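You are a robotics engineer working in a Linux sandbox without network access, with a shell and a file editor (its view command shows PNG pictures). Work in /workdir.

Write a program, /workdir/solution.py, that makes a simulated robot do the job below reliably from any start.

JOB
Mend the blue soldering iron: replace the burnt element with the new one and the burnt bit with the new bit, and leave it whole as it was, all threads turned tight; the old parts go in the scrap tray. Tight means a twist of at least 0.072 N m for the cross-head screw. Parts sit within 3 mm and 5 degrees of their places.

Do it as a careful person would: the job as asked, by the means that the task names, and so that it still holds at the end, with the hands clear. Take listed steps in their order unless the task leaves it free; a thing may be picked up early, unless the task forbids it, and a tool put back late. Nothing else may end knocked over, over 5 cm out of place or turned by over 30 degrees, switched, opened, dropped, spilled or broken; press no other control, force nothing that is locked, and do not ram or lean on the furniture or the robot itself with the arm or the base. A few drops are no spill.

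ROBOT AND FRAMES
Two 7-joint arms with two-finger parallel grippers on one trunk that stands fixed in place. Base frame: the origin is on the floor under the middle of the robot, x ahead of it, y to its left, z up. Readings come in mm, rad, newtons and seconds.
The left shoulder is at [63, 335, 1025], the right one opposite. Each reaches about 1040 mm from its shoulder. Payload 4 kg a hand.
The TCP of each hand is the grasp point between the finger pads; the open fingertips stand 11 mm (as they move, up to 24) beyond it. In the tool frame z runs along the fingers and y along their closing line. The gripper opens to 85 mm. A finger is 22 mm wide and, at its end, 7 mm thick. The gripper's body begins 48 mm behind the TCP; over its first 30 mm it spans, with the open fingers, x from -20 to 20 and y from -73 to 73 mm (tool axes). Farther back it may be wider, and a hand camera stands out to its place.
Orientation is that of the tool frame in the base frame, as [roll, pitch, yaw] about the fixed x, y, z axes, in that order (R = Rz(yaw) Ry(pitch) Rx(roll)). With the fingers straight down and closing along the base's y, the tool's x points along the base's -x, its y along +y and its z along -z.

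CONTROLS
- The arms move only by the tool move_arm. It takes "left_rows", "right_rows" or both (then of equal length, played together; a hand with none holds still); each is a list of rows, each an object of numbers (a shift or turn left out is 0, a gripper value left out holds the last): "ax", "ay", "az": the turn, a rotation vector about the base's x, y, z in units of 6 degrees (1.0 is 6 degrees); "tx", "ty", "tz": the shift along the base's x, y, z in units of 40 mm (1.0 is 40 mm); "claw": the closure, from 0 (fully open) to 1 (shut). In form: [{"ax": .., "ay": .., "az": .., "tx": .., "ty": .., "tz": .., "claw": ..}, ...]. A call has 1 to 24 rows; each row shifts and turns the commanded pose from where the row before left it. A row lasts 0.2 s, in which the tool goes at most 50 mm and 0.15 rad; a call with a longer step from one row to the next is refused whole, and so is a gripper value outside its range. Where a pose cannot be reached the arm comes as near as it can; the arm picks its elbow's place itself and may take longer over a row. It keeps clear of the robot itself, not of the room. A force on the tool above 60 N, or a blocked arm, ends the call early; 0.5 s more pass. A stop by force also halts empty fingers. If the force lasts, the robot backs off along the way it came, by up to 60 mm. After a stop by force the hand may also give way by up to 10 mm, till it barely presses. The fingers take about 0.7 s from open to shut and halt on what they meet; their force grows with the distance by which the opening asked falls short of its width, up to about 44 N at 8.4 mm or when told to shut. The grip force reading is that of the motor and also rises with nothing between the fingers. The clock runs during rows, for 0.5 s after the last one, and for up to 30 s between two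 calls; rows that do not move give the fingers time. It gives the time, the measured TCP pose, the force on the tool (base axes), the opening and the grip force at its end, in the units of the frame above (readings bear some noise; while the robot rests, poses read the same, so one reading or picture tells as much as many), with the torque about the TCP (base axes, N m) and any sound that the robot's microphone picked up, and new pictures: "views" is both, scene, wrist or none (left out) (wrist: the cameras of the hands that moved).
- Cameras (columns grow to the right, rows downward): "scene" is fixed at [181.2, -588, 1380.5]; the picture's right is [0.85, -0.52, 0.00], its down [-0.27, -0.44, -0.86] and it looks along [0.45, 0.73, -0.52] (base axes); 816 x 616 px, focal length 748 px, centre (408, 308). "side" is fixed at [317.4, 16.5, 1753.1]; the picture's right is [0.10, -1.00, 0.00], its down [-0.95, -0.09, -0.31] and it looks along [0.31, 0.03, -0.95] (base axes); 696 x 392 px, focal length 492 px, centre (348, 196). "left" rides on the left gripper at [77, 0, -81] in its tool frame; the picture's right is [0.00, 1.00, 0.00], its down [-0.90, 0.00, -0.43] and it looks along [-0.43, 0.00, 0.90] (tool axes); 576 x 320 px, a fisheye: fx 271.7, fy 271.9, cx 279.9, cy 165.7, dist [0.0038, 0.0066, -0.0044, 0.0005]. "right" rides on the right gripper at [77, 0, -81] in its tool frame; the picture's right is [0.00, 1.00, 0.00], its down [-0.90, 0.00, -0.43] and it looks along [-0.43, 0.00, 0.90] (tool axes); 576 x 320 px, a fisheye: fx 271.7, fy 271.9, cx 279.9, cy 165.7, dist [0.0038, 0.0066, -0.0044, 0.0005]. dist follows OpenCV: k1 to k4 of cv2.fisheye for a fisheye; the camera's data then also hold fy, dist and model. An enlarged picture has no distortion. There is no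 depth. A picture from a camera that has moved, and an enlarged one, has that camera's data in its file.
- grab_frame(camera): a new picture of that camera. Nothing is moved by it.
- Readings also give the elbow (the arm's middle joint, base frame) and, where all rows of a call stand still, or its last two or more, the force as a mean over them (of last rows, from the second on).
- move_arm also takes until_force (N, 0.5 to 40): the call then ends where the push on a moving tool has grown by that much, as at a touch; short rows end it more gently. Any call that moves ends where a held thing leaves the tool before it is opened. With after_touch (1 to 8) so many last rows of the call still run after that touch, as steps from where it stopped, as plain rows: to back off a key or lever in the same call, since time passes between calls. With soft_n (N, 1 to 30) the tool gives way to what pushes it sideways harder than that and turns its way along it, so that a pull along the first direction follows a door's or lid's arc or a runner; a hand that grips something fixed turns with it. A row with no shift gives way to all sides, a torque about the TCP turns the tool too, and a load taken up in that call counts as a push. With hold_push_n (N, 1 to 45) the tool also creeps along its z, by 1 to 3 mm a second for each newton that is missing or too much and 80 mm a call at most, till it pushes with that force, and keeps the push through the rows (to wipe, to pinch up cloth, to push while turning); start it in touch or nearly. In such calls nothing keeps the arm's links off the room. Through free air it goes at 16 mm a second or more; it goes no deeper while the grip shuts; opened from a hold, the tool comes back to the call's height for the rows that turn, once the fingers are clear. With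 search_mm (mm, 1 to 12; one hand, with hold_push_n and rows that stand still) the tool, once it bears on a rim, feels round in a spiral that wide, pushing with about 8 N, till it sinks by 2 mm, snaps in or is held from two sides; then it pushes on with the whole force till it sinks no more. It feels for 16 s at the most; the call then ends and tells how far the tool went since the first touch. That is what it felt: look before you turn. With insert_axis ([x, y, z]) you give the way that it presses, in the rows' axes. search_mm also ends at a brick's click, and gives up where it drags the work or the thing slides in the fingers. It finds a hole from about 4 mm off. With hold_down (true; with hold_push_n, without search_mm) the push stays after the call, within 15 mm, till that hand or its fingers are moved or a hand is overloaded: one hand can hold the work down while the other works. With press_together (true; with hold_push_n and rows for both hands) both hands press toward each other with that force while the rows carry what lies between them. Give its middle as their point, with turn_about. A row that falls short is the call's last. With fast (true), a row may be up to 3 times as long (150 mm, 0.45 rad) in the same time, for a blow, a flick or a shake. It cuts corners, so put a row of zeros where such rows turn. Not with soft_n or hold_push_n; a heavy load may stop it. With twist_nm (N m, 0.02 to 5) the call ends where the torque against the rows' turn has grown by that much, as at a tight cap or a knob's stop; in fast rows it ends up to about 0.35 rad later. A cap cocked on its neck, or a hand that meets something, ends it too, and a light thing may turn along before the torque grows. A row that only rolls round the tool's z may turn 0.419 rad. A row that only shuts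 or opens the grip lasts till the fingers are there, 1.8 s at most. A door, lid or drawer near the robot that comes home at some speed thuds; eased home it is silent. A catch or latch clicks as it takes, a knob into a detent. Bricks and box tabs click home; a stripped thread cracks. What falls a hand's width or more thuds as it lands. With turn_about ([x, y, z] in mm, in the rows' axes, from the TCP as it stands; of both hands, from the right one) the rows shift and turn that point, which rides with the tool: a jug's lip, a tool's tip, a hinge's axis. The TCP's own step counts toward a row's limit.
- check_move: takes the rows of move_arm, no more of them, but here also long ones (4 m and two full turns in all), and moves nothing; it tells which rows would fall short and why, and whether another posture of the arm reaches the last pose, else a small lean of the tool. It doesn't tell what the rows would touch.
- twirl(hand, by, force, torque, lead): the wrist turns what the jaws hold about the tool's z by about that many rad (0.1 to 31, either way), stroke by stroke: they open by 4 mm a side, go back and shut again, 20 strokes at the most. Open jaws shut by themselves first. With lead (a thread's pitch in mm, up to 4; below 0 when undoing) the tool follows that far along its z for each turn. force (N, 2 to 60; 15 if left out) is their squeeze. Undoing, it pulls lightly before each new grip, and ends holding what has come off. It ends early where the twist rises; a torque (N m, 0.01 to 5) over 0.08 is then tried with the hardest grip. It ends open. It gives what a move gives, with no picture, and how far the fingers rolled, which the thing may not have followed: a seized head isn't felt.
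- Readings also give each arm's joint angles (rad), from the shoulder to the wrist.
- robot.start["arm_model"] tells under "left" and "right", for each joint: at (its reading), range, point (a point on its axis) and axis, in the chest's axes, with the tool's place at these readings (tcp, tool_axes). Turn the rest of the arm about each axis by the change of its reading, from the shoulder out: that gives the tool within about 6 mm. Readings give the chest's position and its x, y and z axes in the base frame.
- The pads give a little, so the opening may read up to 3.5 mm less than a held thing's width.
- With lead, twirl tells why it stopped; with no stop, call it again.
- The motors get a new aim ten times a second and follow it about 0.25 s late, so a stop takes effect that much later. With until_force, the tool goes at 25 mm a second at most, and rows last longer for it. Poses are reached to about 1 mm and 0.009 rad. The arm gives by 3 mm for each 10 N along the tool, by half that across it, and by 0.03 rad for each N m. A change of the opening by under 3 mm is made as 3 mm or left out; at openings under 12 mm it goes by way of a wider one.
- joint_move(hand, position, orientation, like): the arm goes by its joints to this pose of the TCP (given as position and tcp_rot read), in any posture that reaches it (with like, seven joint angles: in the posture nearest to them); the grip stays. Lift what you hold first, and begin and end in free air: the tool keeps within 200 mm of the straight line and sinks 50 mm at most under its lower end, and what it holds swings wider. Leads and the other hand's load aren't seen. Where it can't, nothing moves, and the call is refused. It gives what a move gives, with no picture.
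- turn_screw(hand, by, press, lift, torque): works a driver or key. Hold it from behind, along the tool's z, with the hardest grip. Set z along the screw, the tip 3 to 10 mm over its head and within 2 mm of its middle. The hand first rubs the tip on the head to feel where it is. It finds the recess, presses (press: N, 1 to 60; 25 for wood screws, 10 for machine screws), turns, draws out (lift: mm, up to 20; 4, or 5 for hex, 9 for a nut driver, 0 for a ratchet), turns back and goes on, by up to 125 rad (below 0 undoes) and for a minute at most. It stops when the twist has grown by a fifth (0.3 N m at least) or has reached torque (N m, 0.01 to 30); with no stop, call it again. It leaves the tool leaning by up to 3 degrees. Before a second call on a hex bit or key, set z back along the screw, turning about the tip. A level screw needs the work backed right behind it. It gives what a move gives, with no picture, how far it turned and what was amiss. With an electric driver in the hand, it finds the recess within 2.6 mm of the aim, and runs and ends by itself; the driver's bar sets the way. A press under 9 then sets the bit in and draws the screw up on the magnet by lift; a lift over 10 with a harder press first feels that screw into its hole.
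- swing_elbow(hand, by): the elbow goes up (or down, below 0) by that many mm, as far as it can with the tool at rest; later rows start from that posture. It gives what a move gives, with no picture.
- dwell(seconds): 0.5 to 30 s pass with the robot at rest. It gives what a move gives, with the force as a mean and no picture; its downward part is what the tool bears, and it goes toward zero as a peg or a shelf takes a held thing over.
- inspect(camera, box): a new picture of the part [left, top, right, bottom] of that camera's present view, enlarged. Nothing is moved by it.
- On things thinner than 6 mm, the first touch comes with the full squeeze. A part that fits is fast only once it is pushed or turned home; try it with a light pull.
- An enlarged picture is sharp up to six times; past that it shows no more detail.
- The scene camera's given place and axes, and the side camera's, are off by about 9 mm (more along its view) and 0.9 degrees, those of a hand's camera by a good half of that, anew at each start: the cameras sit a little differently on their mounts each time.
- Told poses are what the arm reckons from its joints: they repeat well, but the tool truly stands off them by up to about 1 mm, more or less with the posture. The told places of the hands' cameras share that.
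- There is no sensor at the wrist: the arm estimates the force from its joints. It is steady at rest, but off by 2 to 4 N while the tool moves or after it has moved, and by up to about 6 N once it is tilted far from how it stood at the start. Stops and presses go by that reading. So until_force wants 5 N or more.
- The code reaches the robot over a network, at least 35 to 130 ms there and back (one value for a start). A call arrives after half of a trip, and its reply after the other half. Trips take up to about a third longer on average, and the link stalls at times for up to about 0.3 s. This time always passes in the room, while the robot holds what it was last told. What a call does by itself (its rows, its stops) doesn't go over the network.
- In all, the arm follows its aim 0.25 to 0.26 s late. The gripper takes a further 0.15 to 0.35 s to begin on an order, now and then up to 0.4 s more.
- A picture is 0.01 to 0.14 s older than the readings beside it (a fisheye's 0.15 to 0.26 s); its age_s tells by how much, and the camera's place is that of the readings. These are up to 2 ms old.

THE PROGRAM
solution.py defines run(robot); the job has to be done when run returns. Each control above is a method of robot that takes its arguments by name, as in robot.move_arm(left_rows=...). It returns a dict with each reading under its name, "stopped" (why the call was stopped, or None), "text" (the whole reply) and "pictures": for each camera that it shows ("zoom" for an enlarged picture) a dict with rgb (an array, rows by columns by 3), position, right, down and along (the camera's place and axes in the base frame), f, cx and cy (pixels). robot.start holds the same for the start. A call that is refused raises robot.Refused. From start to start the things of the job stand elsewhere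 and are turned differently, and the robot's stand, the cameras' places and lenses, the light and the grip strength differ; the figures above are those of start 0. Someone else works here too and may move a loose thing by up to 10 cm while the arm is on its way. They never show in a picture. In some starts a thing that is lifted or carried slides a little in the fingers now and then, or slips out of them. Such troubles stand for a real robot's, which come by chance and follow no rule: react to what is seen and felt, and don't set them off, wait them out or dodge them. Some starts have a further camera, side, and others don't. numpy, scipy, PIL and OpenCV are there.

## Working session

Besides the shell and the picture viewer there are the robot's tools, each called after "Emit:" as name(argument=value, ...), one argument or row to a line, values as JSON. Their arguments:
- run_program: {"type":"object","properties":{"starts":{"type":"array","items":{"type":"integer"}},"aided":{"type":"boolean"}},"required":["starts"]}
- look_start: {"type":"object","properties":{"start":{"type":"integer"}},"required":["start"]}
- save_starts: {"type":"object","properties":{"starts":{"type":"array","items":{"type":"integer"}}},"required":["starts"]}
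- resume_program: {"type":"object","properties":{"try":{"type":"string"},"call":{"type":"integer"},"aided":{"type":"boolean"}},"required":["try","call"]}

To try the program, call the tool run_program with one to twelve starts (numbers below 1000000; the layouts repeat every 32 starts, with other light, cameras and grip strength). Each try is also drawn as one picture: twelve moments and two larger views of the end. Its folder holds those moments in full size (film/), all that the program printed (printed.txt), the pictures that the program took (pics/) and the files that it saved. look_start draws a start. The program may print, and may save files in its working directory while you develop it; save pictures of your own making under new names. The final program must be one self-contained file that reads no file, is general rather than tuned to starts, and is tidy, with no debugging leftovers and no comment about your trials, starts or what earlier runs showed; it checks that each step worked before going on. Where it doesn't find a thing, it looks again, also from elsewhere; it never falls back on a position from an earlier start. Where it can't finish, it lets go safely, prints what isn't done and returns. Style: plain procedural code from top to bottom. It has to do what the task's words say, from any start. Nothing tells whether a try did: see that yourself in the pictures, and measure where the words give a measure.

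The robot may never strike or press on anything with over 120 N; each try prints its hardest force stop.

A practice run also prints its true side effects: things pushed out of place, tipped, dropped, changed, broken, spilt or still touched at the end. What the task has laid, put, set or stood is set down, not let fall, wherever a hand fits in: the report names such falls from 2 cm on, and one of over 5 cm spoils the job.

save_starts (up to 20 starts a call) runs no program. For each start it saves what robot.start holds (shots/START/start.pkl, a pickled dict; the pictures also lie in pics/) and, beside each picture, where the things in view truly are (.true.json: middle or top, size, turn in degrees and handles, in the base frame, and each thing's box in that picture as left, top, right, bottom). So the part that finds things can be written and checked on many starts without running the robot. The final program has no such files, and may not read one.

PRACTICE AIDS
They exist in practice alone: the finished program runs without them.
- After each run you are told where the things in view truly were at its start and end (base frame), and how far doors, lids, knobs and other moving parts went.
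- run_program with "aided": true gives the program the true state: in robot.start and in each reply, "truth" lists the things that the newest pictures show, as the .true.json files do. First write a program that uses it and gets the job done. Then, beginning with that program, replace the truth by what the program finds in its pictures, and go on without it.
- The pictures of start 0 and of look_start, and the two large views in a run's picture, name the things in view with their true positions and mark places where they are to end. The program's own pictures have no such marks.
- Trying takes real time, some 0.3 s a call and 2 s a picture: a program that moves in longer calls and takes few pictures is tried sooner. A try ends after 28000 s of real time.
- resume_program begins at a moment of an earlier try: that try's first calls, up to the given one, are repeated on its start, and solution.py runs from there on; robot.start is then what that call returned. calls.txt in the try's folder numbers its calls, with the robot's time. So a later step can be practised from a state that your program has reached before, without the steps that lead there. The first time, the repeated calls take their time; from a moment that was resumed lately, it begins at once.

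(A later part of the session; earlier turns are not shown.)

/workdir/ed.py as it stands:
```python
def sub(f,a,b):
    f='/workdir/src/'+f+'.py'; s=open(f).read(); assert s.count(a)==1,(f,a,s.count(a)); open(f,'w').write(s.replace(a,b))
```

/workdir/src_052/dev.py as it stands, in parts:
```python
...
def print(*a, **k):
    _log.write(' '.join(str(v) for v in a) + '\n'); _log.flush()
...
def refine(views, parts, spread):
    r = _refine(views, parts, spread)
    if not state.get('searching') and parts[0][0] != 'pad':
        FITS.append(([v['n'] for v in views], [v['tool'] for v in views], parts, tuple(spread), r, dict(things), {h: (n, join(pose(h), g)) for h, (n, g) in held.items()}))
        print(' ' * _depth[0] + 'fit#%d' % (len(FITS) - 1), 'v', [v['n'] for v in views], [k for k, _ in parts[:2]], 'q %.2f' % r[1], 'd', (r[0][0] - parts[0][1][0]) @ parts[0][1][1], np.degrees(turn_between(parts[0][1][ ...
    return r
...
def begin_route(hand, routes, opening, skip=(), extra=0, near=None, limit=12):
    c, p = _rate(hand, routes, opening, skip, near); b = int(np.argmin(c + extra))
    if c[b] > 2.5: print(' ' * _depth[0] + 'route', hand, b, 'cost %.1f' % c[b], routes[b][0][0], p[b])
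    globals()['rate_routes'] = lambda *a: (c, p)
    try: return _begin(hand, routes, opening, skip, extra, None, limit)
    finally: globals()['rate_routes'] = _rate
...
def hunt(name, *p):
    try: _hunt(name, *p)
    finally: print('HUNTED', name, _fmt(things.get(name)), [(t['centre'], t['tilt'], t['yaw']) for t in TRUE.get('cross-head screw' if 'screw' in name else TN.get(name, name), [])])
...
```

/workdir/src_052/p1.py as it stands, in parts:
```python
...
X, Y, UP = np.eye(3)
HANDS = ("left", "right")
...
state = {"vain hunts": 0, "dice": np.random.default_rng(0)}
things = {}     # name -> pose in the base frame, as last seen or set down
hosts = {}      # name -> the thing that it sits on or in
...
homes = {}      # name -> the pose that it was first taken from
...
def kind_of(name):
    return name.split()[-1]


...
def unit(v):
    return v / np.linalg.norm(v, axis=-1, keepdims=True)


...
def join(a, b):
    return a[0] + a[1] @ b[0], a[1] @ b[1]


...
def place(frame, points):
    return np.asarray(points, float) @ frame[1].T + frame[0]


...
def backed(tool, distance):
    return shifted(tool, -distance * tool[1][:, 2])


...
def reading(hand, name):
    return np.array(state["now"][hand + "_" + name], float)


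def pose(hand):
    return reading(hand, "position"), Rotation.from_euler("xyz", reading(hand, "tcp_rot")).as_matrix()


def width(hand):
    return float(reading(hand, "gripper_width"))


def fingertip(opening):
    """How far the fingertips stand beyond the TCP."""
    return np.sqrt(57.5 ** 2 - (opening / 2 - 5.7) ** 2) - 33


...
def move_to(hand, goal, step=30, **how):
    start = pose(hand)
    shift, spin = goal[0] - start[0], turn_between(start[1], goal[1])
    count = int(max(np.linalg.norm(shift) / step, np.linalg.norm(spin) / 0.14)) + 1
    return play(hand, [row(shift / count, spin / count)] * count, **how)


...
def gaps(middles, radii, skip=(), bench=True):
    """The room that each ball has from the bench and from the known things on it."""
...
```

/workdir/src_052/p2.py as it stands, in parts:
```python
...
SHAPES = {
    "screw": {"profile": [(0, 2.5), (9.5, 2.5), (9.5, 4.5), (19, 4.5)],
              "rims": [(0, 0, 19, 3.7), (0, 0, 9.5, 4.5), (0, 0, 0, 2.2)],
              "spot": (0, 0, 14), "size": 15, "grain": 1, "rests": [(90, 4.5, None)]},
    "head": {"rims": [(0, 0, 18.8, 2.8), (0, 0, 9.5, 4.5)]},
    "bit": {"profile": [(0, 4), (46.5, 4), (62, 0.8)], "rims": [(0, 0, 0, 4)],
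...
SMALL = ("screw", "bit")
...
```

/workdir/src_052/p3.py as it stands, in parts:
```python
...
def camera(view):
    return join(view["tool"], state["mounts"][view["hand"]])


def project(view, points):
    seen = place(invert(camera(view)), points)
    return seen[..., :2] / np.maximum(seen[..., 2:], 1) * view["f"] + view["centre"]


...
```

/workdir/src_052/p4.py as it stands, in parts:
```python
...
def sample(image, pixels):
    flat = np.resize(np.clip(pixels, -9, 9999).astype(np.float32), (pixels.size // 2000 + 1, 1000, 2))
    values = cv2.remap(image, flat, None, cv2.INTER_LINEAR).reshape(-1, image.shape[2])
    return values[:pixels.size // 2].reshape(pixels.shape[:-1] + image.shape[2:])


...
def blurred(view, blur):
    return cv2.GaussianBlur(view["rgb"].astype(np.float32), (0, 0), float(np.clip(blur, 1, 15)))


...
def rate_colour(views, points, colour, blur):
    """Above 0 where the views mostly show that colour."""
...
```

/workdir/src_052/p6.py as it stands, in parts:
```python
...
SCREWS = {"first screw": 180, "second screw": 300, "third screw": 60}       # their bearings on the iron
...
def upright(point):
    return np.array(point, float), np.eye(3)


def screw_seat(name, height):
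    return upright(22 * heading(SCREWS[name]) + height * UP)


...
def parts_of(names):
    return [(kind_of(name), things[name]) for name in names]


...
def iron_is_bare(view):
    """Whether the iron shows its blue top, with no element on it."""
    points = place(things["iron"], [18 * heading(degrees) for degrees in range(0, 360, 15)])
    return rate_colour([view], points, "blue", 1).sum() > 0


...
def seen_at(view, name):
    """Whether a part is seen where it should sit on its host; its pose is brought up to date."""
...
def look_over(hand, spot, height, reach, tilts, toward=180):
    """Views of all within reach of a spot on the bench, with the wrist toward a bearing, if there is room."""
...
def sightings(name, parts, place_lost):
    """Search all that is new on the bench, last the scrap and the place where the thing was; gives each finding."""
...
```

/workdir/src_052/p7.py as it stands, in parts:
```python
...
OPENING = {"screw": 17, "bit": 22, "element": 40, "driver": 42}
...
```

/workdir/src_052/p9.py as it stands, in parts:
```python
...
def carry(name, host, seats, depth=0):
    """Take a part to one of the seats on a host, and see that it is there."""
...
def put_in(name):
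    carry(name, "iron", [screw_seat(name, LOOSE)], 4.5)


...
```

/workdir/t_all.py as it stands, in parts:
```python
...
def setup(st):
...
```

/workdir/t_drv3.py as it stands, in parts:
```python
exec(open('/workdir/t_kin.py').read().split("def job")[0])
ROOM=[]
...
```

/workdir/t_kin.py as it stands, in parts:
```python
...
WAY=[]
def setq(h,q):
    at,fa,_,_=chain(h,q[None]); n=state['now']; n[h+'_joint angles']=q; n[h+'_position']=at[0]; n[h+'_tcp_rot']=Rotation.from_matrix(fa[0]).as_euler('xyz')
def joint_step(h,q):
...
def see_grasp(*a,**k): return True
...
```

```bash
cd /workdir && python - <<'E'
from ed import sub
sub('p1','''stations = []   # views of the bench as it was at first
''','''stations = []   # views of the bench as it was at first
vain_grips = []     # places where the fingers shut on nothing
''')
sub('p6','''def sight(hand, name, rise=0):''','''def hole_shows(view, name):
    """Whether the iron's blue shows through a screw's hole in the flange; steel on steel is harder to make out."""
    mouth = place(things["iron"], screw_seat(name, 0)[0])
    points = mouth + np.outer((0, 0.8, 1.6), unit((camera(view)[0] - mouth) * (1, 1, 0)))
    rgb = sample(blurred(view, 2), project(view, points)) + 5
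    return (rgb[:, 2] / rgb[:, 0]).max() > 1.5


def sight(hand, name, rise=0):''')
sub('p6','''    frame, quality = refine([view], parts_of([name]), (0.7, 0.7, 1.5, 0.7, 0.7, 2 if kind_of(name) == "element" else 0))
    if quality < 0.5 and hosts[name] == "spares":       # that hole is wide enough for the bit to lean
        frame, quality = refine([view], parts_of([name]), (1, 1, 1, 3, 3, 0))
    seen = quality > 0.3 and not (hosts[name] == "iron" and iron_is_bare(view))
    if seen:
        things[name] = frame
    return seen
''','''    kind, host = kind_of(name), hosts[name]
    if host == "iron" and (iron_is_bare(view) or kind == "screw" and hole_shows(view, name)):
        return False
    frame, quality = refine([view], parts_of([name]), (0.7, 0.7, 1.5, 0.7, 0.7, 2 if kind == "element" else 0))
    if quality < 0.5 and kind in SMALL:     # it has play in its hole: to shift in the rack, elsewhere to lean
        far = refine([view], parts_of([name]), (1.5, 1.5, 1, 0.7, 0.7, 0) if host == "rack" else (1, 1, 1, 3, 3, 0))
        frame, quality = far if far[1] > quality + 0.05 else (frame, quality)
    seen = quality > (0.2 if kind == "screw" else 0.3)
    if seen:
        things[name] = frame
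    return seen


def seen_from_above(hand, name):
    """Whether a part that was not made out from the side sits on its block after all."""
    for tilt in (50, 25):
        views = look_over(hand, things[name][0][:2], 200, SHAPES[kind_of(name)]["size"] + 30, [tilt])
        if views and sight(hand, name) and seen_at(views[0], name):
            return True
    return False
''')
sub('p6','''    """Look for a thing where it should be, also from higher up, else search the bench; tell whether it was there."""''',
'''    """Look for a thing where it should be, also from higher up; tell whether it was seen, else find it anew."""''')
sub('p6','''    hunt(lost, things[lost][0])
    return False
''','''    if hosts.get(lost) in (None, "iron") or not seen_from_above(hand, lost):
        hunt(lost, things[lost][0])
    return False
''')
sub('p6','''        for found in sightings(name, parts, place_lost):
            best = max(best, found, key=lambda each: each[1])
            if best[1] > sure:
''','''        for frame, quality in sightings(name, parts, place_lost):
            # Where grip after grip has been in vain, something else only looks like the thing.
            misses = sum(np.linalg.norm((frame[0] - spot)[:2]) < 20 for spot in vain_grips) if frame else 0
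            best = max(best, (frame, likely + (quality - likely) / max(misses, 1) ** 2), key=lambda each: each[1])
            if best[1] > sure:
''')
sub('p7','''        back_off(hand, opening, 55)
        if empty or kind in SMALL and name not in hosts:
''','''        back_off(hand, opening, 55)
        if empty:
            vain_grips.append(things[name][0])
        if empty or kind in SMALL and name not in hosts:
''')
sub('p8','''        peaks = score == maximum_filter1d(score, 21)        # a pin behind the screw can look like its recess
        fits = [refine([view], [("screw", (foot, seat[1]))], (0.6, 0.6, 0.1, 1.5, 1.5, 0)) for foot in feet[peaks]]
        frame, quality = fits[np.argmax(score[peaks] * [quality for _, quality in fits])]
        if see_grasp("left", view, spread) and quality > 0.27:
''','''        peaks = score == maximum_filter1d(score, 21)
        score[rate_colour([view], feet + 19 * UP, "blue", 0.7) > 0] = 0     # a pin can look like the screw's recess
        fits = [refine([view], [("screw", (foot, seat[1]))], (0.6, 0.6, 0.1, 1.5, 1.5, 0)) for foot in feet[peaks]]
        frame, quality = fits[np.argmax(score[peaks] * [quality for _, quality in fits])]
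        if see_grasp("left", view, spread) and quality > 0.1 and not hole_shows(view, name):
''')
E
cat > t_rel.py <<'E'
# true room of the opened fingers from the neighbouring things when a screw is gripped or let go
exec(open('/workdir/t_kin.py').read().split("def job")[0])
def room(h,opening,skip):
    tip,half=fingertip(opening),opening/2
    P=np.array([(x,s*(half+np.interp(z,(0,2,18,38,50),(7,7,10,16,18))),tip-z) for s in(-1,1) for x in(-11,-5,0,5,11) for z in np.arange(1,45,2)])
    P=np.vstack([place(backed(pose(h),d),P) for d in (0,5,10,20,40)])
    return gaps(P,0,[n for n in things if n==skip or kind_of(n)!='screw']).min()
_bo=back_off; _gl=grip_and_lift
def back_off(h,o,d): state['out'].append(('set',room(h,o,state['name']))); _bo(h,o,d)
def grip_and_lift(h,name,tool,*a):
    q=reading(h,'joint angles'); move_to(h,tool); state['out'].append(('take',room(h,17,name))); setq(h,q); return _gl(h,name,tool,*a)
def job(st):
    setup(st); homes.clear(); state['out']=[]; state['dq']=0; WAY.clear()
    for h in HANDS: setq(h,reading(h,'joint angles'))
    things.pop('old bit'); hosts.pop('old bit')
    try:
        for n,hole in zip(SCREWS,(-60,-30,0)): state['name']=n; carry(n,'rack',[upright((hole,0,12.5))],9.5)
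        for n in reversed(SCREWS): state['name']=n; put_in(n)
    except Failed as e: print(st,e)
    o=state['out']; print(st,' '.join('%s%.0f'%(a[0],b) for a,b in o),'dq %.1f'%state['dq'],flush=True)
with Pool(2) as P: P.map(job,[int(a) for a in sys.argv[1:]],1)
E
time timeout 580 python t_rel.py 19 0 3 5 9 14 17 21 25 30 11 27
```

```text
0 t20 s24 t26 s17 t149 s3 t3 s150 t16 s26 t24 s22 dq 7.1
19 t23 s24 t25 s20 t149 s9 t10 s149 t22 s26 t24 s23 dq 15.7
3 t24 s24 t31 s19 t149 s0 t10 s149 t19 s31 t24 s23 dq 10.4
5 t24 s24 t26 s24 t149 s3 t4 s149 t18 s30 t24 s24 dq 11.7
9 t20 s24 t27 s19 t149 s13 t12 s149 t18 s31 t24 s23 dq 8.3
14 t22 s24 t25 s20 t149 s13 t13 s149 t20 s25 t24 s22 dq 9.5
17 t20 s24 t27 s16 t149 s13 t13 s149 t16 s30 t24 s25 dq 9.7
21 t24 s24 t28 s15 t149 s8 t8 s150 t14 s30 t24 s21 dq 9.4
25 t19 s24 t27 s19 t145 s9 t9 s145 t19 s29 t24 s20 dq 11.8
30 t22 s24 t27 s16 t149 s10 t10 s149 t16 s28 t24 s20 dq 11.2
11 t23 s24 t23 s24 t149 s3 t4 s150 t18 s31 t24 s22 dq 7.7
27 t20 s24 t27 s19 t149 s3 t5 s150 t18 s27 t24 s22 dq 6.6
real	2m39.733s
user	4m58.899s
sys	0m4.922s
```

```bash
cd /workdir && python - <<'E'
from ed import sub
sub('p9','''zip(SCREWS, (-60, -30, 0))''','''zip(SCREWS, (-30, 0, -60))''')
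sub('p7','''        best = begin_route(hand, routes, width(hand))
        (number, spin)''','''        best = begin_route(hand, routes, OPENING[kind] if depth else width(hand))
        (number, spin)''')
E
sed -i 's/(-60,-30,0)/(-30,0,-60)/' t_rel.py; time timeout 580 python t_rel.py 19 0 3 5 9 14 17 21 25 30 11 27 1 2 4 6 7 8
```

```text
0 t23 s24 t31 s10 t149 s18 t17 s149 t10 s31 t24 s23 dq 13.3
19 t24 s24 t25 s20 t149 s3 t7 s149 t21 s29 t24 s23 dq 15.0
3 t24 s24 t29 s23 t149 s24 t24 s149 t20 s30 t24 s23 dq 7.9
5 t24 s24 t29 s19 t149 s10 t10 s149 t20 s30 t24 s24 dq 11.5
9 t24 s24 t27 s19 t149 s24 t24 s149 t19 s27 t24 s24 dq 7.2
14 t22 s24 t30 s15 t149 s24 t24 s149 t14 s28 t24 s23 dq 8.5
17 t24 s24 t26 s20 t149 s24 t24 s149 t20 s27 t24 s22 dq 5.7
21 t24 s24 t26 s19 t149 s19 t18 s150 t17 s29 t24 s23 dq 7.6
25 t24 s24 t27 s19 t149 s-1 t-1 s149 t19 s29 t24 s23 dq 16.3
30 t24 s24 t25 s15 t149 s0 t1 s149 t16 s27 t24 s24 dq 12.0
27 t23 s24 t27 s18 t149 s18 t17 s149 t18 s27 t24 s22 dq 5.2
11 t24 s24 t23 s24 t149 s10 t10 s149 t22 s26 t24 s24 dq 14.6
1 t23 s24 t26 s18 t149 s18 t17 s149 t17 s26 t24 s25 dq 8.0
2 t24 s24 t27 s21 t149 s12 t12 s149 t18 s28 t24 s24 dq 10.7
4 t24 s24 t28 s15 t149 s13 t10 s149 t14 s29 t24 s24 dq 13.3
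6 t24 s24 t29 s23 t149 s9 t8 s149 t24 s31 t24 s23 dq 15.8
7 t23 s24 t25 s20 t149 s11 t9 s149 t17 s28 t24 s22 dq 15.2
8 t24 s24 t32 s21 t149 s9 t9 s149 t22 s31 t24 s24 dq 12.6
real	3m34.861s
user	6m58.015s
sys	0m6.226s
```

```bash
cd /workdir && ls && wc -l src/*.py && diff -r src src_052 | head -300
```

```text
cal0.py
cal1.py
cal2.py
cl.py
dims.py
drops.py
e.py
ed.py
exp1.py
final_044.py
final_052.py
fv.py
kin.py
lg.sh
lib0.py
log.txt
mk.sh
mkdrops.py
off.py
offall.py
pics
probe_look.py
pv.py
runs
sh.py
shots
solution.py
src
src_031
src_032
src_033
src_034
src_035
src_036
src_044
src_050
src_051
src_052
start0
t1.py
t2.py
t_absent.py
t_aim.py
t_aim2.py
t_all.py
t_all2.py
t_b1.py
t_b2.py
t_balls.py
t_bare.py
t_bare2.py
t_bench.py
t_c2.py
t_c3.py
t_cam.py
t_cases.py
t_ch.py
t_diff.py
t_drop.py
t_drv.py
t_drv2.py
t_drv3.py
t_e37.py
t_e38.py
t_elb.py
t_fl.py
t_g1.py
t_g2.py
t_g3.py
t_g4.py
t_g5.py
t_h.py
t_h2.py
t_hand.py
t_hv.py
t_kin.py
t_last.py
t_leaf.py
t_lean.py
t_lie.py
t_lie2.py
t_m.py
t_m2.py
t_near.py
t_near2.py
t_nov.py
t_pairs.py
t_pass.py
t_paths.py
t_pk.py
t_post.py
t_pr.py
t_q.py
t_q2.py
t_q3.py
t_r.py
t_reach.py
t_ref.py
t_refit.py
t_rel.py
t_s1.py
t_s2.py
t_search.py
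t_sh.py
t_slide.py
t_spin.py
t_st.py
t_stand.py
t_str.py
t_sv.py
t_tip.py
t_tool.py
t_tool2.py
t_w1.py
t_w2.py
t_w3.py
t_w4.py
t_w5.py
t_way.py
t_when.py
th.py
tmp
tools_sheet.py
vc.py
vf.py
vis0.py
vv.py
vz.py
   197 src/dev.py
   403 src/p1.py
    70 src/p2.py
    40 src/p3.py
   344 src/p4.py
    55 src/p5.py
   272 src/p6.py
   289 src/p7.py
   231 src/p8.py
   141 src/p9.py
  2042 total
diff -r src/p1.py src_052/p1.py
29d28
< vain_grips = []     # places where the fingers shut on nothing
diff -r src/p6.py src_052/p6.py
103,110d102
< def hole_shows(view, name):
<     """Whether the iron's blue shows through a screw's hole in the flange; steel on steel is harder to make out."""
<     mouth = place(things["iron"], screw_seat(name, 0)[0])
<     points = mouth + np.outer((0, 0.8, 1.6), unit((camera(view)[0] - mouth) * (1, 1, 0)))
<     rgb = sample(blurred(view, 2), project(view, points)) + 5
<     return (rgb[:, 2] / rgb[:, 0]).max() > 1.5
< 
< 
138,145c130,133
<     kind, host = kind_of(name), hosts[name]
<     if host == "iron" and (iron_is_bare(view) or kind == "screw" and hole_shows(view, name)):
<         return False
<     frame, quality = refine([view], parts_of([name]), (0.7, 0.7, 1.5, 0.7, 0.7, 2 if kind == "element" else 0))
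<     if quality < 0.5 and kind in SMALL:     # it has play in its hole: to shift in the rack, elsewhere to lean
<         far = refine([view], parts_of([name]), (1.5, 1.5, 1, 0.7, 0.7, 0) if host == "rack" else (1, 1, 1, 3, 3, 0))
<         frame, quality = far if far[1] > quality + 0.05 else (frame, quality)
<     seen = quality > (0.2 if kind == "screw" else 0.3)
---
>     frame, quality = refine([view], parts_of([name]), (0.7, 0.7, 1.5, 0.7, 0.7, 2 if kind_of(name) == "element" else 0))
>     if quality < 0.5 and hosts[name] == "spares":       # that hole is wide enough for the bit to lean
>         frame, quality = refine([view], parts_of([name]), (1, 1, 1, 3, 3, 0))
>     seen = quality > 0.3 and not (hosts[name] == "iron" and iron_is_bare(view))
151,159d138
< def seen_from_above(hand, name):
<     """Whether a part that was not made out from the side sits on its block after all."""
<     for tilt in (50, 25):
<         views = look_over(hand, things[name][0][:2], 200, SHAPES[kind_of(name)]["size"] + 30, [tilt])
<         if views and sight(hand, name) and seen_at(views[0], name):
<             return True
<     return False
< 
< 
161c140
<     """Look for a thing where it should be, also from higher up; tell whether it was seen, else find it anew."""
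---
>     """Look for a thing where it should be, also from higher up, else search the bench; tell whether it was there."""
173,174c152
<     if hosts.get(lost) in (None, "iron") or not seen_from_above(hand, lost):
<         hunt(lost, things[lost][0])
---
>     hunt(lost, things[lost][0])
256,259c234,235
<         for frame, quality in sightings(name, parts, place_lost):
<             # Where grip after grip has been in vain, something else only looks like the thing.
<             misses = sum(np.linalg.norm((frame[0] - spot)[:2]) < 20 for spot in vain_grips) if frame else 0
<             best = max(best, (frame, likely + (quality - likely) / max(misses, 1) ** 2), key=lambda each: each[1])
---
>         for found in sightings(name, parts, place_lost):
>             best = max(best, found, key=lambda each: each[1])
diff -r src/p7.py src_052/p7.py
140,141d139
<         if empty:
<             vain_grips.append(things[name][0])
264c262
<         best = begin_route(hand, routes, OPENING[kind] if depth else width(hand))
---
>         best = begin_route(hand, routes, width(hand))
diff -r src/p8.py src_052/p8.py
104,105c104
<         peaks = score == maximum_filter1d(score, 21)
<         score[rate_colour([view], feet + 19 * UP, "blue", 0.7) > 0] = 0     # a pin can look like the screw's recess
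---
>         peaks = score == maximum_filter1d(score, 21)        # a pin behind the screw can look like its recess
108c107
<         if see_grasp("left", view, spread) and quality > 0.1 and not hole_shows(view, name):
---
>         if see_grasp("left", view, spread) and quality > 0.27:
diff -r src/p9.py src_052/p9.py
111c111
<     for name, hole in zip(SCREWS, (-30, 0, -60)):
---
>     for name, hole in zip(SCREWS, (-60, -30, 0)):
```

```bash
cd /workdir && cat src/p1.py
```

```text
"""Mend the soldering iron: change its element and its bit.

Lengths are in mm. A pose is a pair (position, rotation matrix). The frame of a
round part has its origin at the part's foot and its z along the part's axis.
"""
import contextlib
import functools
import itertools
import time

import cv2
import numpy as np
from scipy.ndimage import maximum_filter1d
from scipy.optimize import least_squares
from scipy.spatial.transform import Rotation

X, Y, UP = np.eye(3)
HANDS = ("left", "right")
SIDE = {"left": 1, "right": -1}
BENCH_EDGE = 400        # x of the front edge

# Besides these, state holds the robot, its last reading, its arms' models, the cameras' mounts and the bench's height.
state = {"vain hunts": 0, "dice": np.random.default_rng(0)}
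things = {}     # name -> pose in the base frame, as last seen or set down
hosts = {}      # name -> the thing that it sits on or in
held = {}       # hand -> (name, pose in the tool frame)
homes = {}      # name -> the pose that it was first taken from
stations = []   # views of the bench as it was at first
vain_grips = []     # places where the fingers shut on nothing


class Failed(Exception):
    """A step did not work."""


class NoWay(Failed):
    """An arm cannot get to a place."""


class Dropped(Failed):
    """A thing has left the fingers; the arguments are its name and the place."""


def kind_of(name):
    return name.split()[-1]


def other_hand(hand):
    return HANDS[hand == "left"]


# ---------------------------------------------------------------- geometry

def unit(v):
    return v / np.linalg.norm(v, axis=-1, keepdims=True)


def turn(vector):
    return Rotation.from_rotvec(vector).as_matrix()


def turn_between(a, b):
    return Rotation.from_matrix(b @ np.swapaxes(a, -1, -2)).as_rotvec()


def about(axis, degrees):
    return turn(axis * np.radians(degrees))


def heading(degrees):
    return about(UP, degrees) @ X


def bearing(v):
    return np.degrees(np.arctan2(v[1], v[0]))


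def join(a, b):
    return a[0] + a[1] @ b[0], a[1] @ b[1]


def invert(a):
    return -a[1].T @ a[0], a[1].T


def place(frame, points):
    return np.asarray(points, float) @ frame[1].T + frame[0]


def shifted(frame, shift):
    return frame[0] + shift, frame[1]


def backed(tool, distance):
    return shifted(tool, -distance * tool[1][:, 2])


def spun(frame, degrees):
    return frame[0], frame[1] @ about(UP, degrees)


def close(a, b, distance, degrees):
    return np.linalg.norm(a[0] - b[0]) < distance and np.linalg.norm(turn_between(a[1], b[1])) < np.radians(degrees)


def stands(frame):
    return frame[1][2, 2] > 0.7


def lies(frame):
    return abs(frame[1][2, 2]) < 0.7


def tool_axes(side, tilt):
    """The tool leans by tilt from straight down, its wrist toward the bearing side, its camera on top."""
    return about(UP, side) @ about(Y, tilt + 180)


# ---------------------------------------------------------------- readings and plain moves

def call(name, **args):
    reply = getattr(state["robot"], name)(**args)
    if "left_position" in reply:
        state["now"] = reply
    return reply


def reading(hand, name):
    return np.array(state["now"][hand + "_" + name], float)


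def pose(hand):
    return reading(hand, "position"), Rotation.from_euler("xyz", reading(hand, "tcp_rot")).as_matrix()


def width(hand):
    return float(reading(hand, "gripper_width"))


def fingertip(opening):
    """How far the fingertips stand beyond the TCP."""
    return np.sqrt(57.5 ** 2 - (opening / 2 - 5.7) ** 2) - 33


def row(shift=(0, 0, 0), spin=(0, 0, 0)):
    values = np.r_[np.asarray(shift) / 40, np.degrees(spin) / 6]
    return dict(zip(("tx", "ty", "tz", "ax", "ay", "az"), values.tolist()))


def check_grip(hand, stopped=None):
    if hand in held and "left the tool" in (stopped or ""):
        set_fingers(hand, 0)
    if hand in held and width(hand) < 3:
        name, grasp = held.pop(hand)
        raise Dropped(name, join(pose(hand), grasp)[0])


def play(hand, rows, **how):
    """Run rows; tell why they were stopped, if they were."""
    for first in range(0, len(rows), 24):
        stopped = call("move_arm", **{hand + "_rows": rows[first:first + 24]}, **how)["stopped"]
        check_grip(hand, stopped)
        if stopped:
            return stopped
    return None


def shift_by(hand, shift, step=30, **how):
    count = int(np.linalg.norm(shift) / step) + 1
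    return play(hand, [row(np.asarray(shift) / count)] * count, **how)


def move_to(hand, goal, step=30, **how):
    start = pose(hand)
    shift, spin = goal[0] - start[0], turn_between(start[1], goal[1])
    count = int(max(np.linalg.norm(shift) / step, np.linalg.norm(spin) / 0.14)) + 1
    return play(hand, [row(shift / count, spin / count)] * count, **how)


def settle(hand, point, goal, within=0.5, tries=4):
    """Nudge the tool until a point of the tool frame is at the goal."""
    for _ in range(tries):
        miss = goal - place(pose(hand), point)
        if np.linalg.norm(miss) < within:
            break
        shift_by(hand, 0.85 * miss)


def set_fingers(hand, opening):
    call("move_arm", **{hand + "_rows": [{"claw": float(np.clip(1 - opening / 85, 0, 1))}]})


# ---------------------------------------------------------------- the arm's model

def chain(hand, angles):
    """Tool poses, joint points and joint axes for many sets of joint angles."""
    model = state["arms"][hand]
    axes = np.tile(np.array(state["now"]["chest axes"]).T, (len(angles), 1, 1))
    origin = np.tile(state["now"]["chest position"], (len(angles), 1))
    points, hinges = [], []
    for k in range(7):
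        point, hinge = np.array(model["point"][k]), unit(np.array(model["axis"][k]))
        points.append(axes @ point + origin)
        hinges.append(axes @ hinge)
        axes = axes @ turn(np.outer(angles[:, k] - model["at"][k], hinge))
        origin = points[-1] - axes @ point
    return (axes @ model["tcp"] + origin, axes @ np.array(model["tool_axes"]).T,
            np.stack(points, 1), np.stack(hinges, 1))


def solve_joints(hand, angles, position, axes, rounds):
    """Damped inverse kinematics; gives the angles, the miss in mm and the nearness to a singular posture."""
    low, high = np.array(state["arms"][hand]["range"]).T
    for _ in range(rounds):
        at, facing, points, hinges = chain(hand, angles)
        miss = np.hstack([(position - at) / 300, turn_between(facing, axes)])
        rates = np.concatenate([np.cross(hinges, at[:, None] - points) / 300, hinges], 2)
        gram = np.swapaxes(rates, 1, 2) @ rates
        step = (rates @ np.linalg.solve(gram + 1e-3 * np.eye(6), miss[..., None]))[..., 0]
        step /= np.maximum(1, np.abs(step).max(1, keepdims=True) / 0.5)
        angles = np.clip(angles + step, low + 0.06, high - 0.06)
    return angles, 300 * np.linalg.norm(miss, axis=1), np.sqrt(np.abs(np.linalg.eigvalsh(gram)[:, 0]))


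def arm_balls(hand, angles, opening):
    """Balls that cover the hand, the gap between its fingers and the forearm: their middles and radii."""
    at, facing, points, _ = chain(hand, angles)
    tip, half = fingertip(opening), opening / 2
    balls = [(77, 0, -100, 25), (50, 0, -125, 25), (0, 0, -70, 25)]
    balls += [(0, 0, z, 40) for z in (-120, -155, -195, -235, -275)] + [(0, 0, -310, 58)]
    for s in (-1, 1):
        balls += [(-43, 9 * s, -92, 12), (-43, 9 * s, -110, 12), (56, 27 * s, -154, 22)]
        balls += [(x, s * (half + y), tip - z, 0) for x in (-11, 11) for y, z in ((0, 2), (7, 2), (10, 18), (16, 38))]
        balls += [(x, s * half * share, tip - 2, 0) for x in (-11, 11) for share in (0.2, 0.5, 0.75)]
        balls += [(0, s * (half + 12), tip - 55, 17), (0, s * (half / 3 + 40), -63, 21)]
    balls = np.array(balls)
    middles = at[:, None] + balls[:, :3] @ np.swapaxes(facing, 1, 2)
    forearm = [points[:, 5] + (points[:, 3] - points[:, 5]) * f for f in (0.2, 0.4, 0.6, 0.8, 1)]
    return np.concatenate([middles, np.stack(forearm, 1)], 1), np.r_[balls[:, 3], [55] * 5]


def gaps(middles, radii, skip=(), bench=True):
    """The room that each ball has from the bench and from the known things on it."""
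    room = middles[..., 2] - (state["bench"] if bench else 0)
    for name, frame in things.items():
        if name in skip:
            continue
        for a, b, radius, top in BULK[kind_of(name)]:
            a, b = place(frame, [a, b])
            run = (b - a)[:2]
            off = middles[..., :2] - a[:2]
            off = off - np.clip(off @ run / (run @ run + 1e-9), 0, 1)[..., None] * run
            out, over = np.linalg.norm(off, axis=-1) - radius, middles[..., 2] - max(a[2], b[2]) - top
            room = np.minimum(room, np.hypot(np.maximum(out, 0), np.maximum(over, 0))
                              + np.minimum(np.maximum(out, over), 0))
    return room - radii


def load_balls(hand, angles):
    """Balls that cover what the hand holds, even if it has swung a little between the fingers."""
    if hand not in held:
        return np.empty((len(angles), 0, 3)), np.empty(0)
    name, grasp = held[hand]
    at, facing, _, _ = chain(hand, angles)
    balls = np.array([(*end, radius) for a, b, radius, _ in BULK[kind_of(name)] for end in np.linspace(a, b, 5)])
    middles = place(grasp, balls[:, :3])
    return at[:, None] + middles @ np.swapaxes(facing, 1, 2), balls[:, 3] + 0.1 * np.linalg.norm(middles, axis=1)


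def clearance(hand, angles, opening, skip=(), loaded=False):
    """The least room of the arm, and if loaded of what it holds, in each posture."""
    middles, radii = arm_balls(hand, angles, opening)
    room = (gaps(middles, radii, skip) - np.minimum(radii, 30) / 3).min(1)
    middles, radii = middles[:, radii > 20], radii[radii > 20]
    if loaded and hand in held:
        load = load_balls(hand, angles)
        room = np.minimum(room, gaps(*load, skip).min(1))
        middles, radii = np.concatenate([middles, load[0]], 1), np.r_[radii, load[1]]
    other = other_hand(hand)
    posture = reading(other, "joint angles")[None]
    for theirs, their_radii in (arm_balls(other, posture, width(other)), load_balls(other, posture)):
        apart = np.linalg.norm(middles[:, :, None] - theirs[0], axis=-1) - radii[:, None] - their_radii
        room = np.minimum(room, apart.min((1, 2), initial=1e3) - 10)
    return room


def over_trunk(hand, angles):
    """How far the elbow or the wrist comes over the trunk, where the arm refuses to go."""
    return np.maximum(415 - np.linalg.norm(chain(hand, angles)[2][:, 3:, :2] - (-300, 0), axis=2).min(1), 0)


def rate_routes(hand, routes, opening, skip=(), near=None):
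    """For each route, a list of tool poses: its cost and the best posture to begin it in.

    Postures like the present one, or like near, are preferred; the more so for carrying a load between them.
    """
    weight = 0.8 if hand in held or near is not None else 0.3
    here = reading(hand, "joint angles") if near is None else near
    seeds = [here] + [[here[0] / 2, 0.6, 0, 1.5, roll, pitch, spin]
                      for roll, pitch in ((0, 1), (0, -0.6), (1.5, 1), (-1.5, 1)) for spin in (-2, 0, 2)]
    positions = np.repeat([[p for p, _ in route] for route in routes], len(seeds), 0)
    axes = np.repeat([[a for _, a in route] for route in routes], len(seeds), 0)
    low, high = np.array(state["arms"][hand]["range"]).T
    first = angles = solve_joints(hand, np.tile(seeds, (len(routes), 1)), positions[:, 0], axes[:, 0], 20)[0]
    worst = np.zeros(len(angles))
    for k in range(positions.shape[1]):
        angles, miss, ease = solve_joints(hand, angles, positions[:, k], axes[:, k], 5)
        margin = np.minimum(angles - low, high - angles).min(1)
        room = clearance(hand, angles, opening, skip)
        worst = np.maximum(worst, 10 * np.maximum(miss - 0.5, 0) + 20 * np.maximum(0.3 - margin, 0)
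                           + 60 * np.maximum(0.12 - ease, 0) + 10 * np.maximum(0.5 - room, 0)
                           + 0.15 * np.maximum(12 - room, 0) + np.maximum(np.abs(angles[:, 2]) - 0.8, 0)
                           + 0.12 * over_trunk(hand, angles))
    cost = (worst + weight * np.abs(first - here).max(1)).reshape(len(routes), -1)
    return cost.min(1), first.reshape(len(routes), -1, 7)[np.arange(len(routes)), cost.argmin(1)]


def ways_between(hand, ends, attempt):
    """Ways from one posture to another, as lists of postures: the direct one, raised ones, then random ones."""
    if attempt < 2:
        yield ends
    dice, line = np.random.default_rng(attempt), chain(hand, ends)[0]
    over_ends = line[:, 2].max() - state["bench"] + 20
    raised = [(height, 0) for height in sorted((100, 160, 220, 290, over_ends))] + [(290, 80), (360, 60), (360, 160)]
    detours = [(count, height, back, straight, 0) for height, back in raised[2 * max(attempt - 1, 0):]
               for count, straight in ((2, 0), (4, 0), (5, 1))]
    detours += [(4 + k % 2, *dice.uniform((150, -60, 0), (400, 180, 1)), 0.25) for k in range(80)]
    for count, height, back, straight, scatter in detours:
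        knots = (np.linspace(*ends, count)
                 + scatter * dice.normal(size=(count, 7)) * np.r_[0.3, [1] * (count - 2), 0.3][:, None])
        at, facing, points, _ = chain(hand, knots)
        at += straight * (np.linspace(*line, count) - at)
        at += back * unit((points[:, 1] - at) * (1, 1, 0))
        at[:, 2] = np.maximum(at[:, 2], state["bench"] + height)
        yield np.vstack([ends[0], solve_joints(hand, knots, at, facing, 10)[0], ends[1]])


def stray(points):
    """How far a way leads out of the bench's middle, or high over it; loads are carried low and clear of the edges."""
    low = np.min([points[0], points[-1], (BENCH_EDGE + 90, -380, 0)], 0)
    high = np.max([points[0], points[-1], (750, 380, state["bench"] + 220)], 0)
    return np.linalg.norm((points - np.clip(points, low, high)) * (1, 1, 0.2), axis=1).max()


def plan_way(hand, goal, attempt):
    """Postures up to the goal on the first way that has enough room; near its ends less will do."""
    ends = np.array([reading(hand, "joint angles"), goal])
    end_rooms = clearance(hand, ends, width(hand), loaded=True) - 2
    best = -np.inf, -np.inf, None
    for way in ways_between(hand, ends, attempt):
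        postures = np.vstack([np.linspace(a, b, 25) for a, b in zip(way, way[1:])])
        points, rooms = chain(hand, postures)[0], clearance(hand, postures, width(hand), loaded=True)
        wanted = (end_rooms + 0.2 * np.linalg.norm(points[:, None] - points[[0, -1]], axis=2)).min(1)
        merit = min((rooms - np.minimum(wanted, 25)).min(), 0) - (hand in held) * max(stray(points) - 15, 0) / 30
        merit -= max(over_trunk(hand, postures).max() - over_trunk(hand, ends).max() - 10, 0) / 20
        best = max(best, (merit, rooms.min(), way), key=lambda each: each[0])
        if merit == 0:
            break
    _, room, way = best
    if room < min(*end_rooms, 3):
        return []
    stride = (0.7 if hand in held else 1) / (1 + attempt % 2)       # only short steps keep to the planned way
    return [angles for a, b in zip(way, way[1:])
            for angles in np.linspace(a, b, int(np.ceil(np.abs(b - a).max() / stride - 0.005)) + 1)[1:]]


def joint_step(hand, angles):
    """Go by the joints to a posture nearby; tell whether the arm got there."""
    at, facing, _, _ = chain(hand, angles[None])
    try:
        stopped = call("joint_move", hand=hand, position=at[0].tolist(), like=angles.tolist(),
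                       orientation=Rotation.from_matrix(facing[0]).as_euler("xyz").tolist())["stopped"]
    except state["robot"].Refused:
        return False
    check_grip(hand, stopped)
    return not stopped


def travel(hand, goal):
    """Go to a posture, on another way if need be; tell whether the arm got there."""
    for attempt in range(5):
        if np.abs(reading(hand, "joint angles") - goal).max() < 0.005:
            return True
        way = plan_way(hand, goal, attempt)
        if way and all(joint_step(hand, angles) for angles in way):
            return True
    return False


def begin_route(hand, routes, opening, skip=(), extra=0, near=None, limit=12):
    """Choose the best of the routes, go to its first pose and give its number."""
    costs, postures = rate_routes(hand, routes, opening, skip, near)
    for best in np.argsort(costs + extra)[:3]:
        if costs[best] < limit and travel(hand, postures[best]):
            return best
    raise NoWay("the %s hand finds no way to get there" % hand)


def park(hand):
    if np.linalg.norm(pose(hand)[0] - (380, 430 * SIDE[hand], state["bench"] + 380)) < 20:
        return
    begin_route(hand, [[(np.array([380, 430 * SIDE[hand], state["bench"] + 380]), tool_axes(side, 10))]
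                       for side in (120, 180, 240)], width(hand))
```

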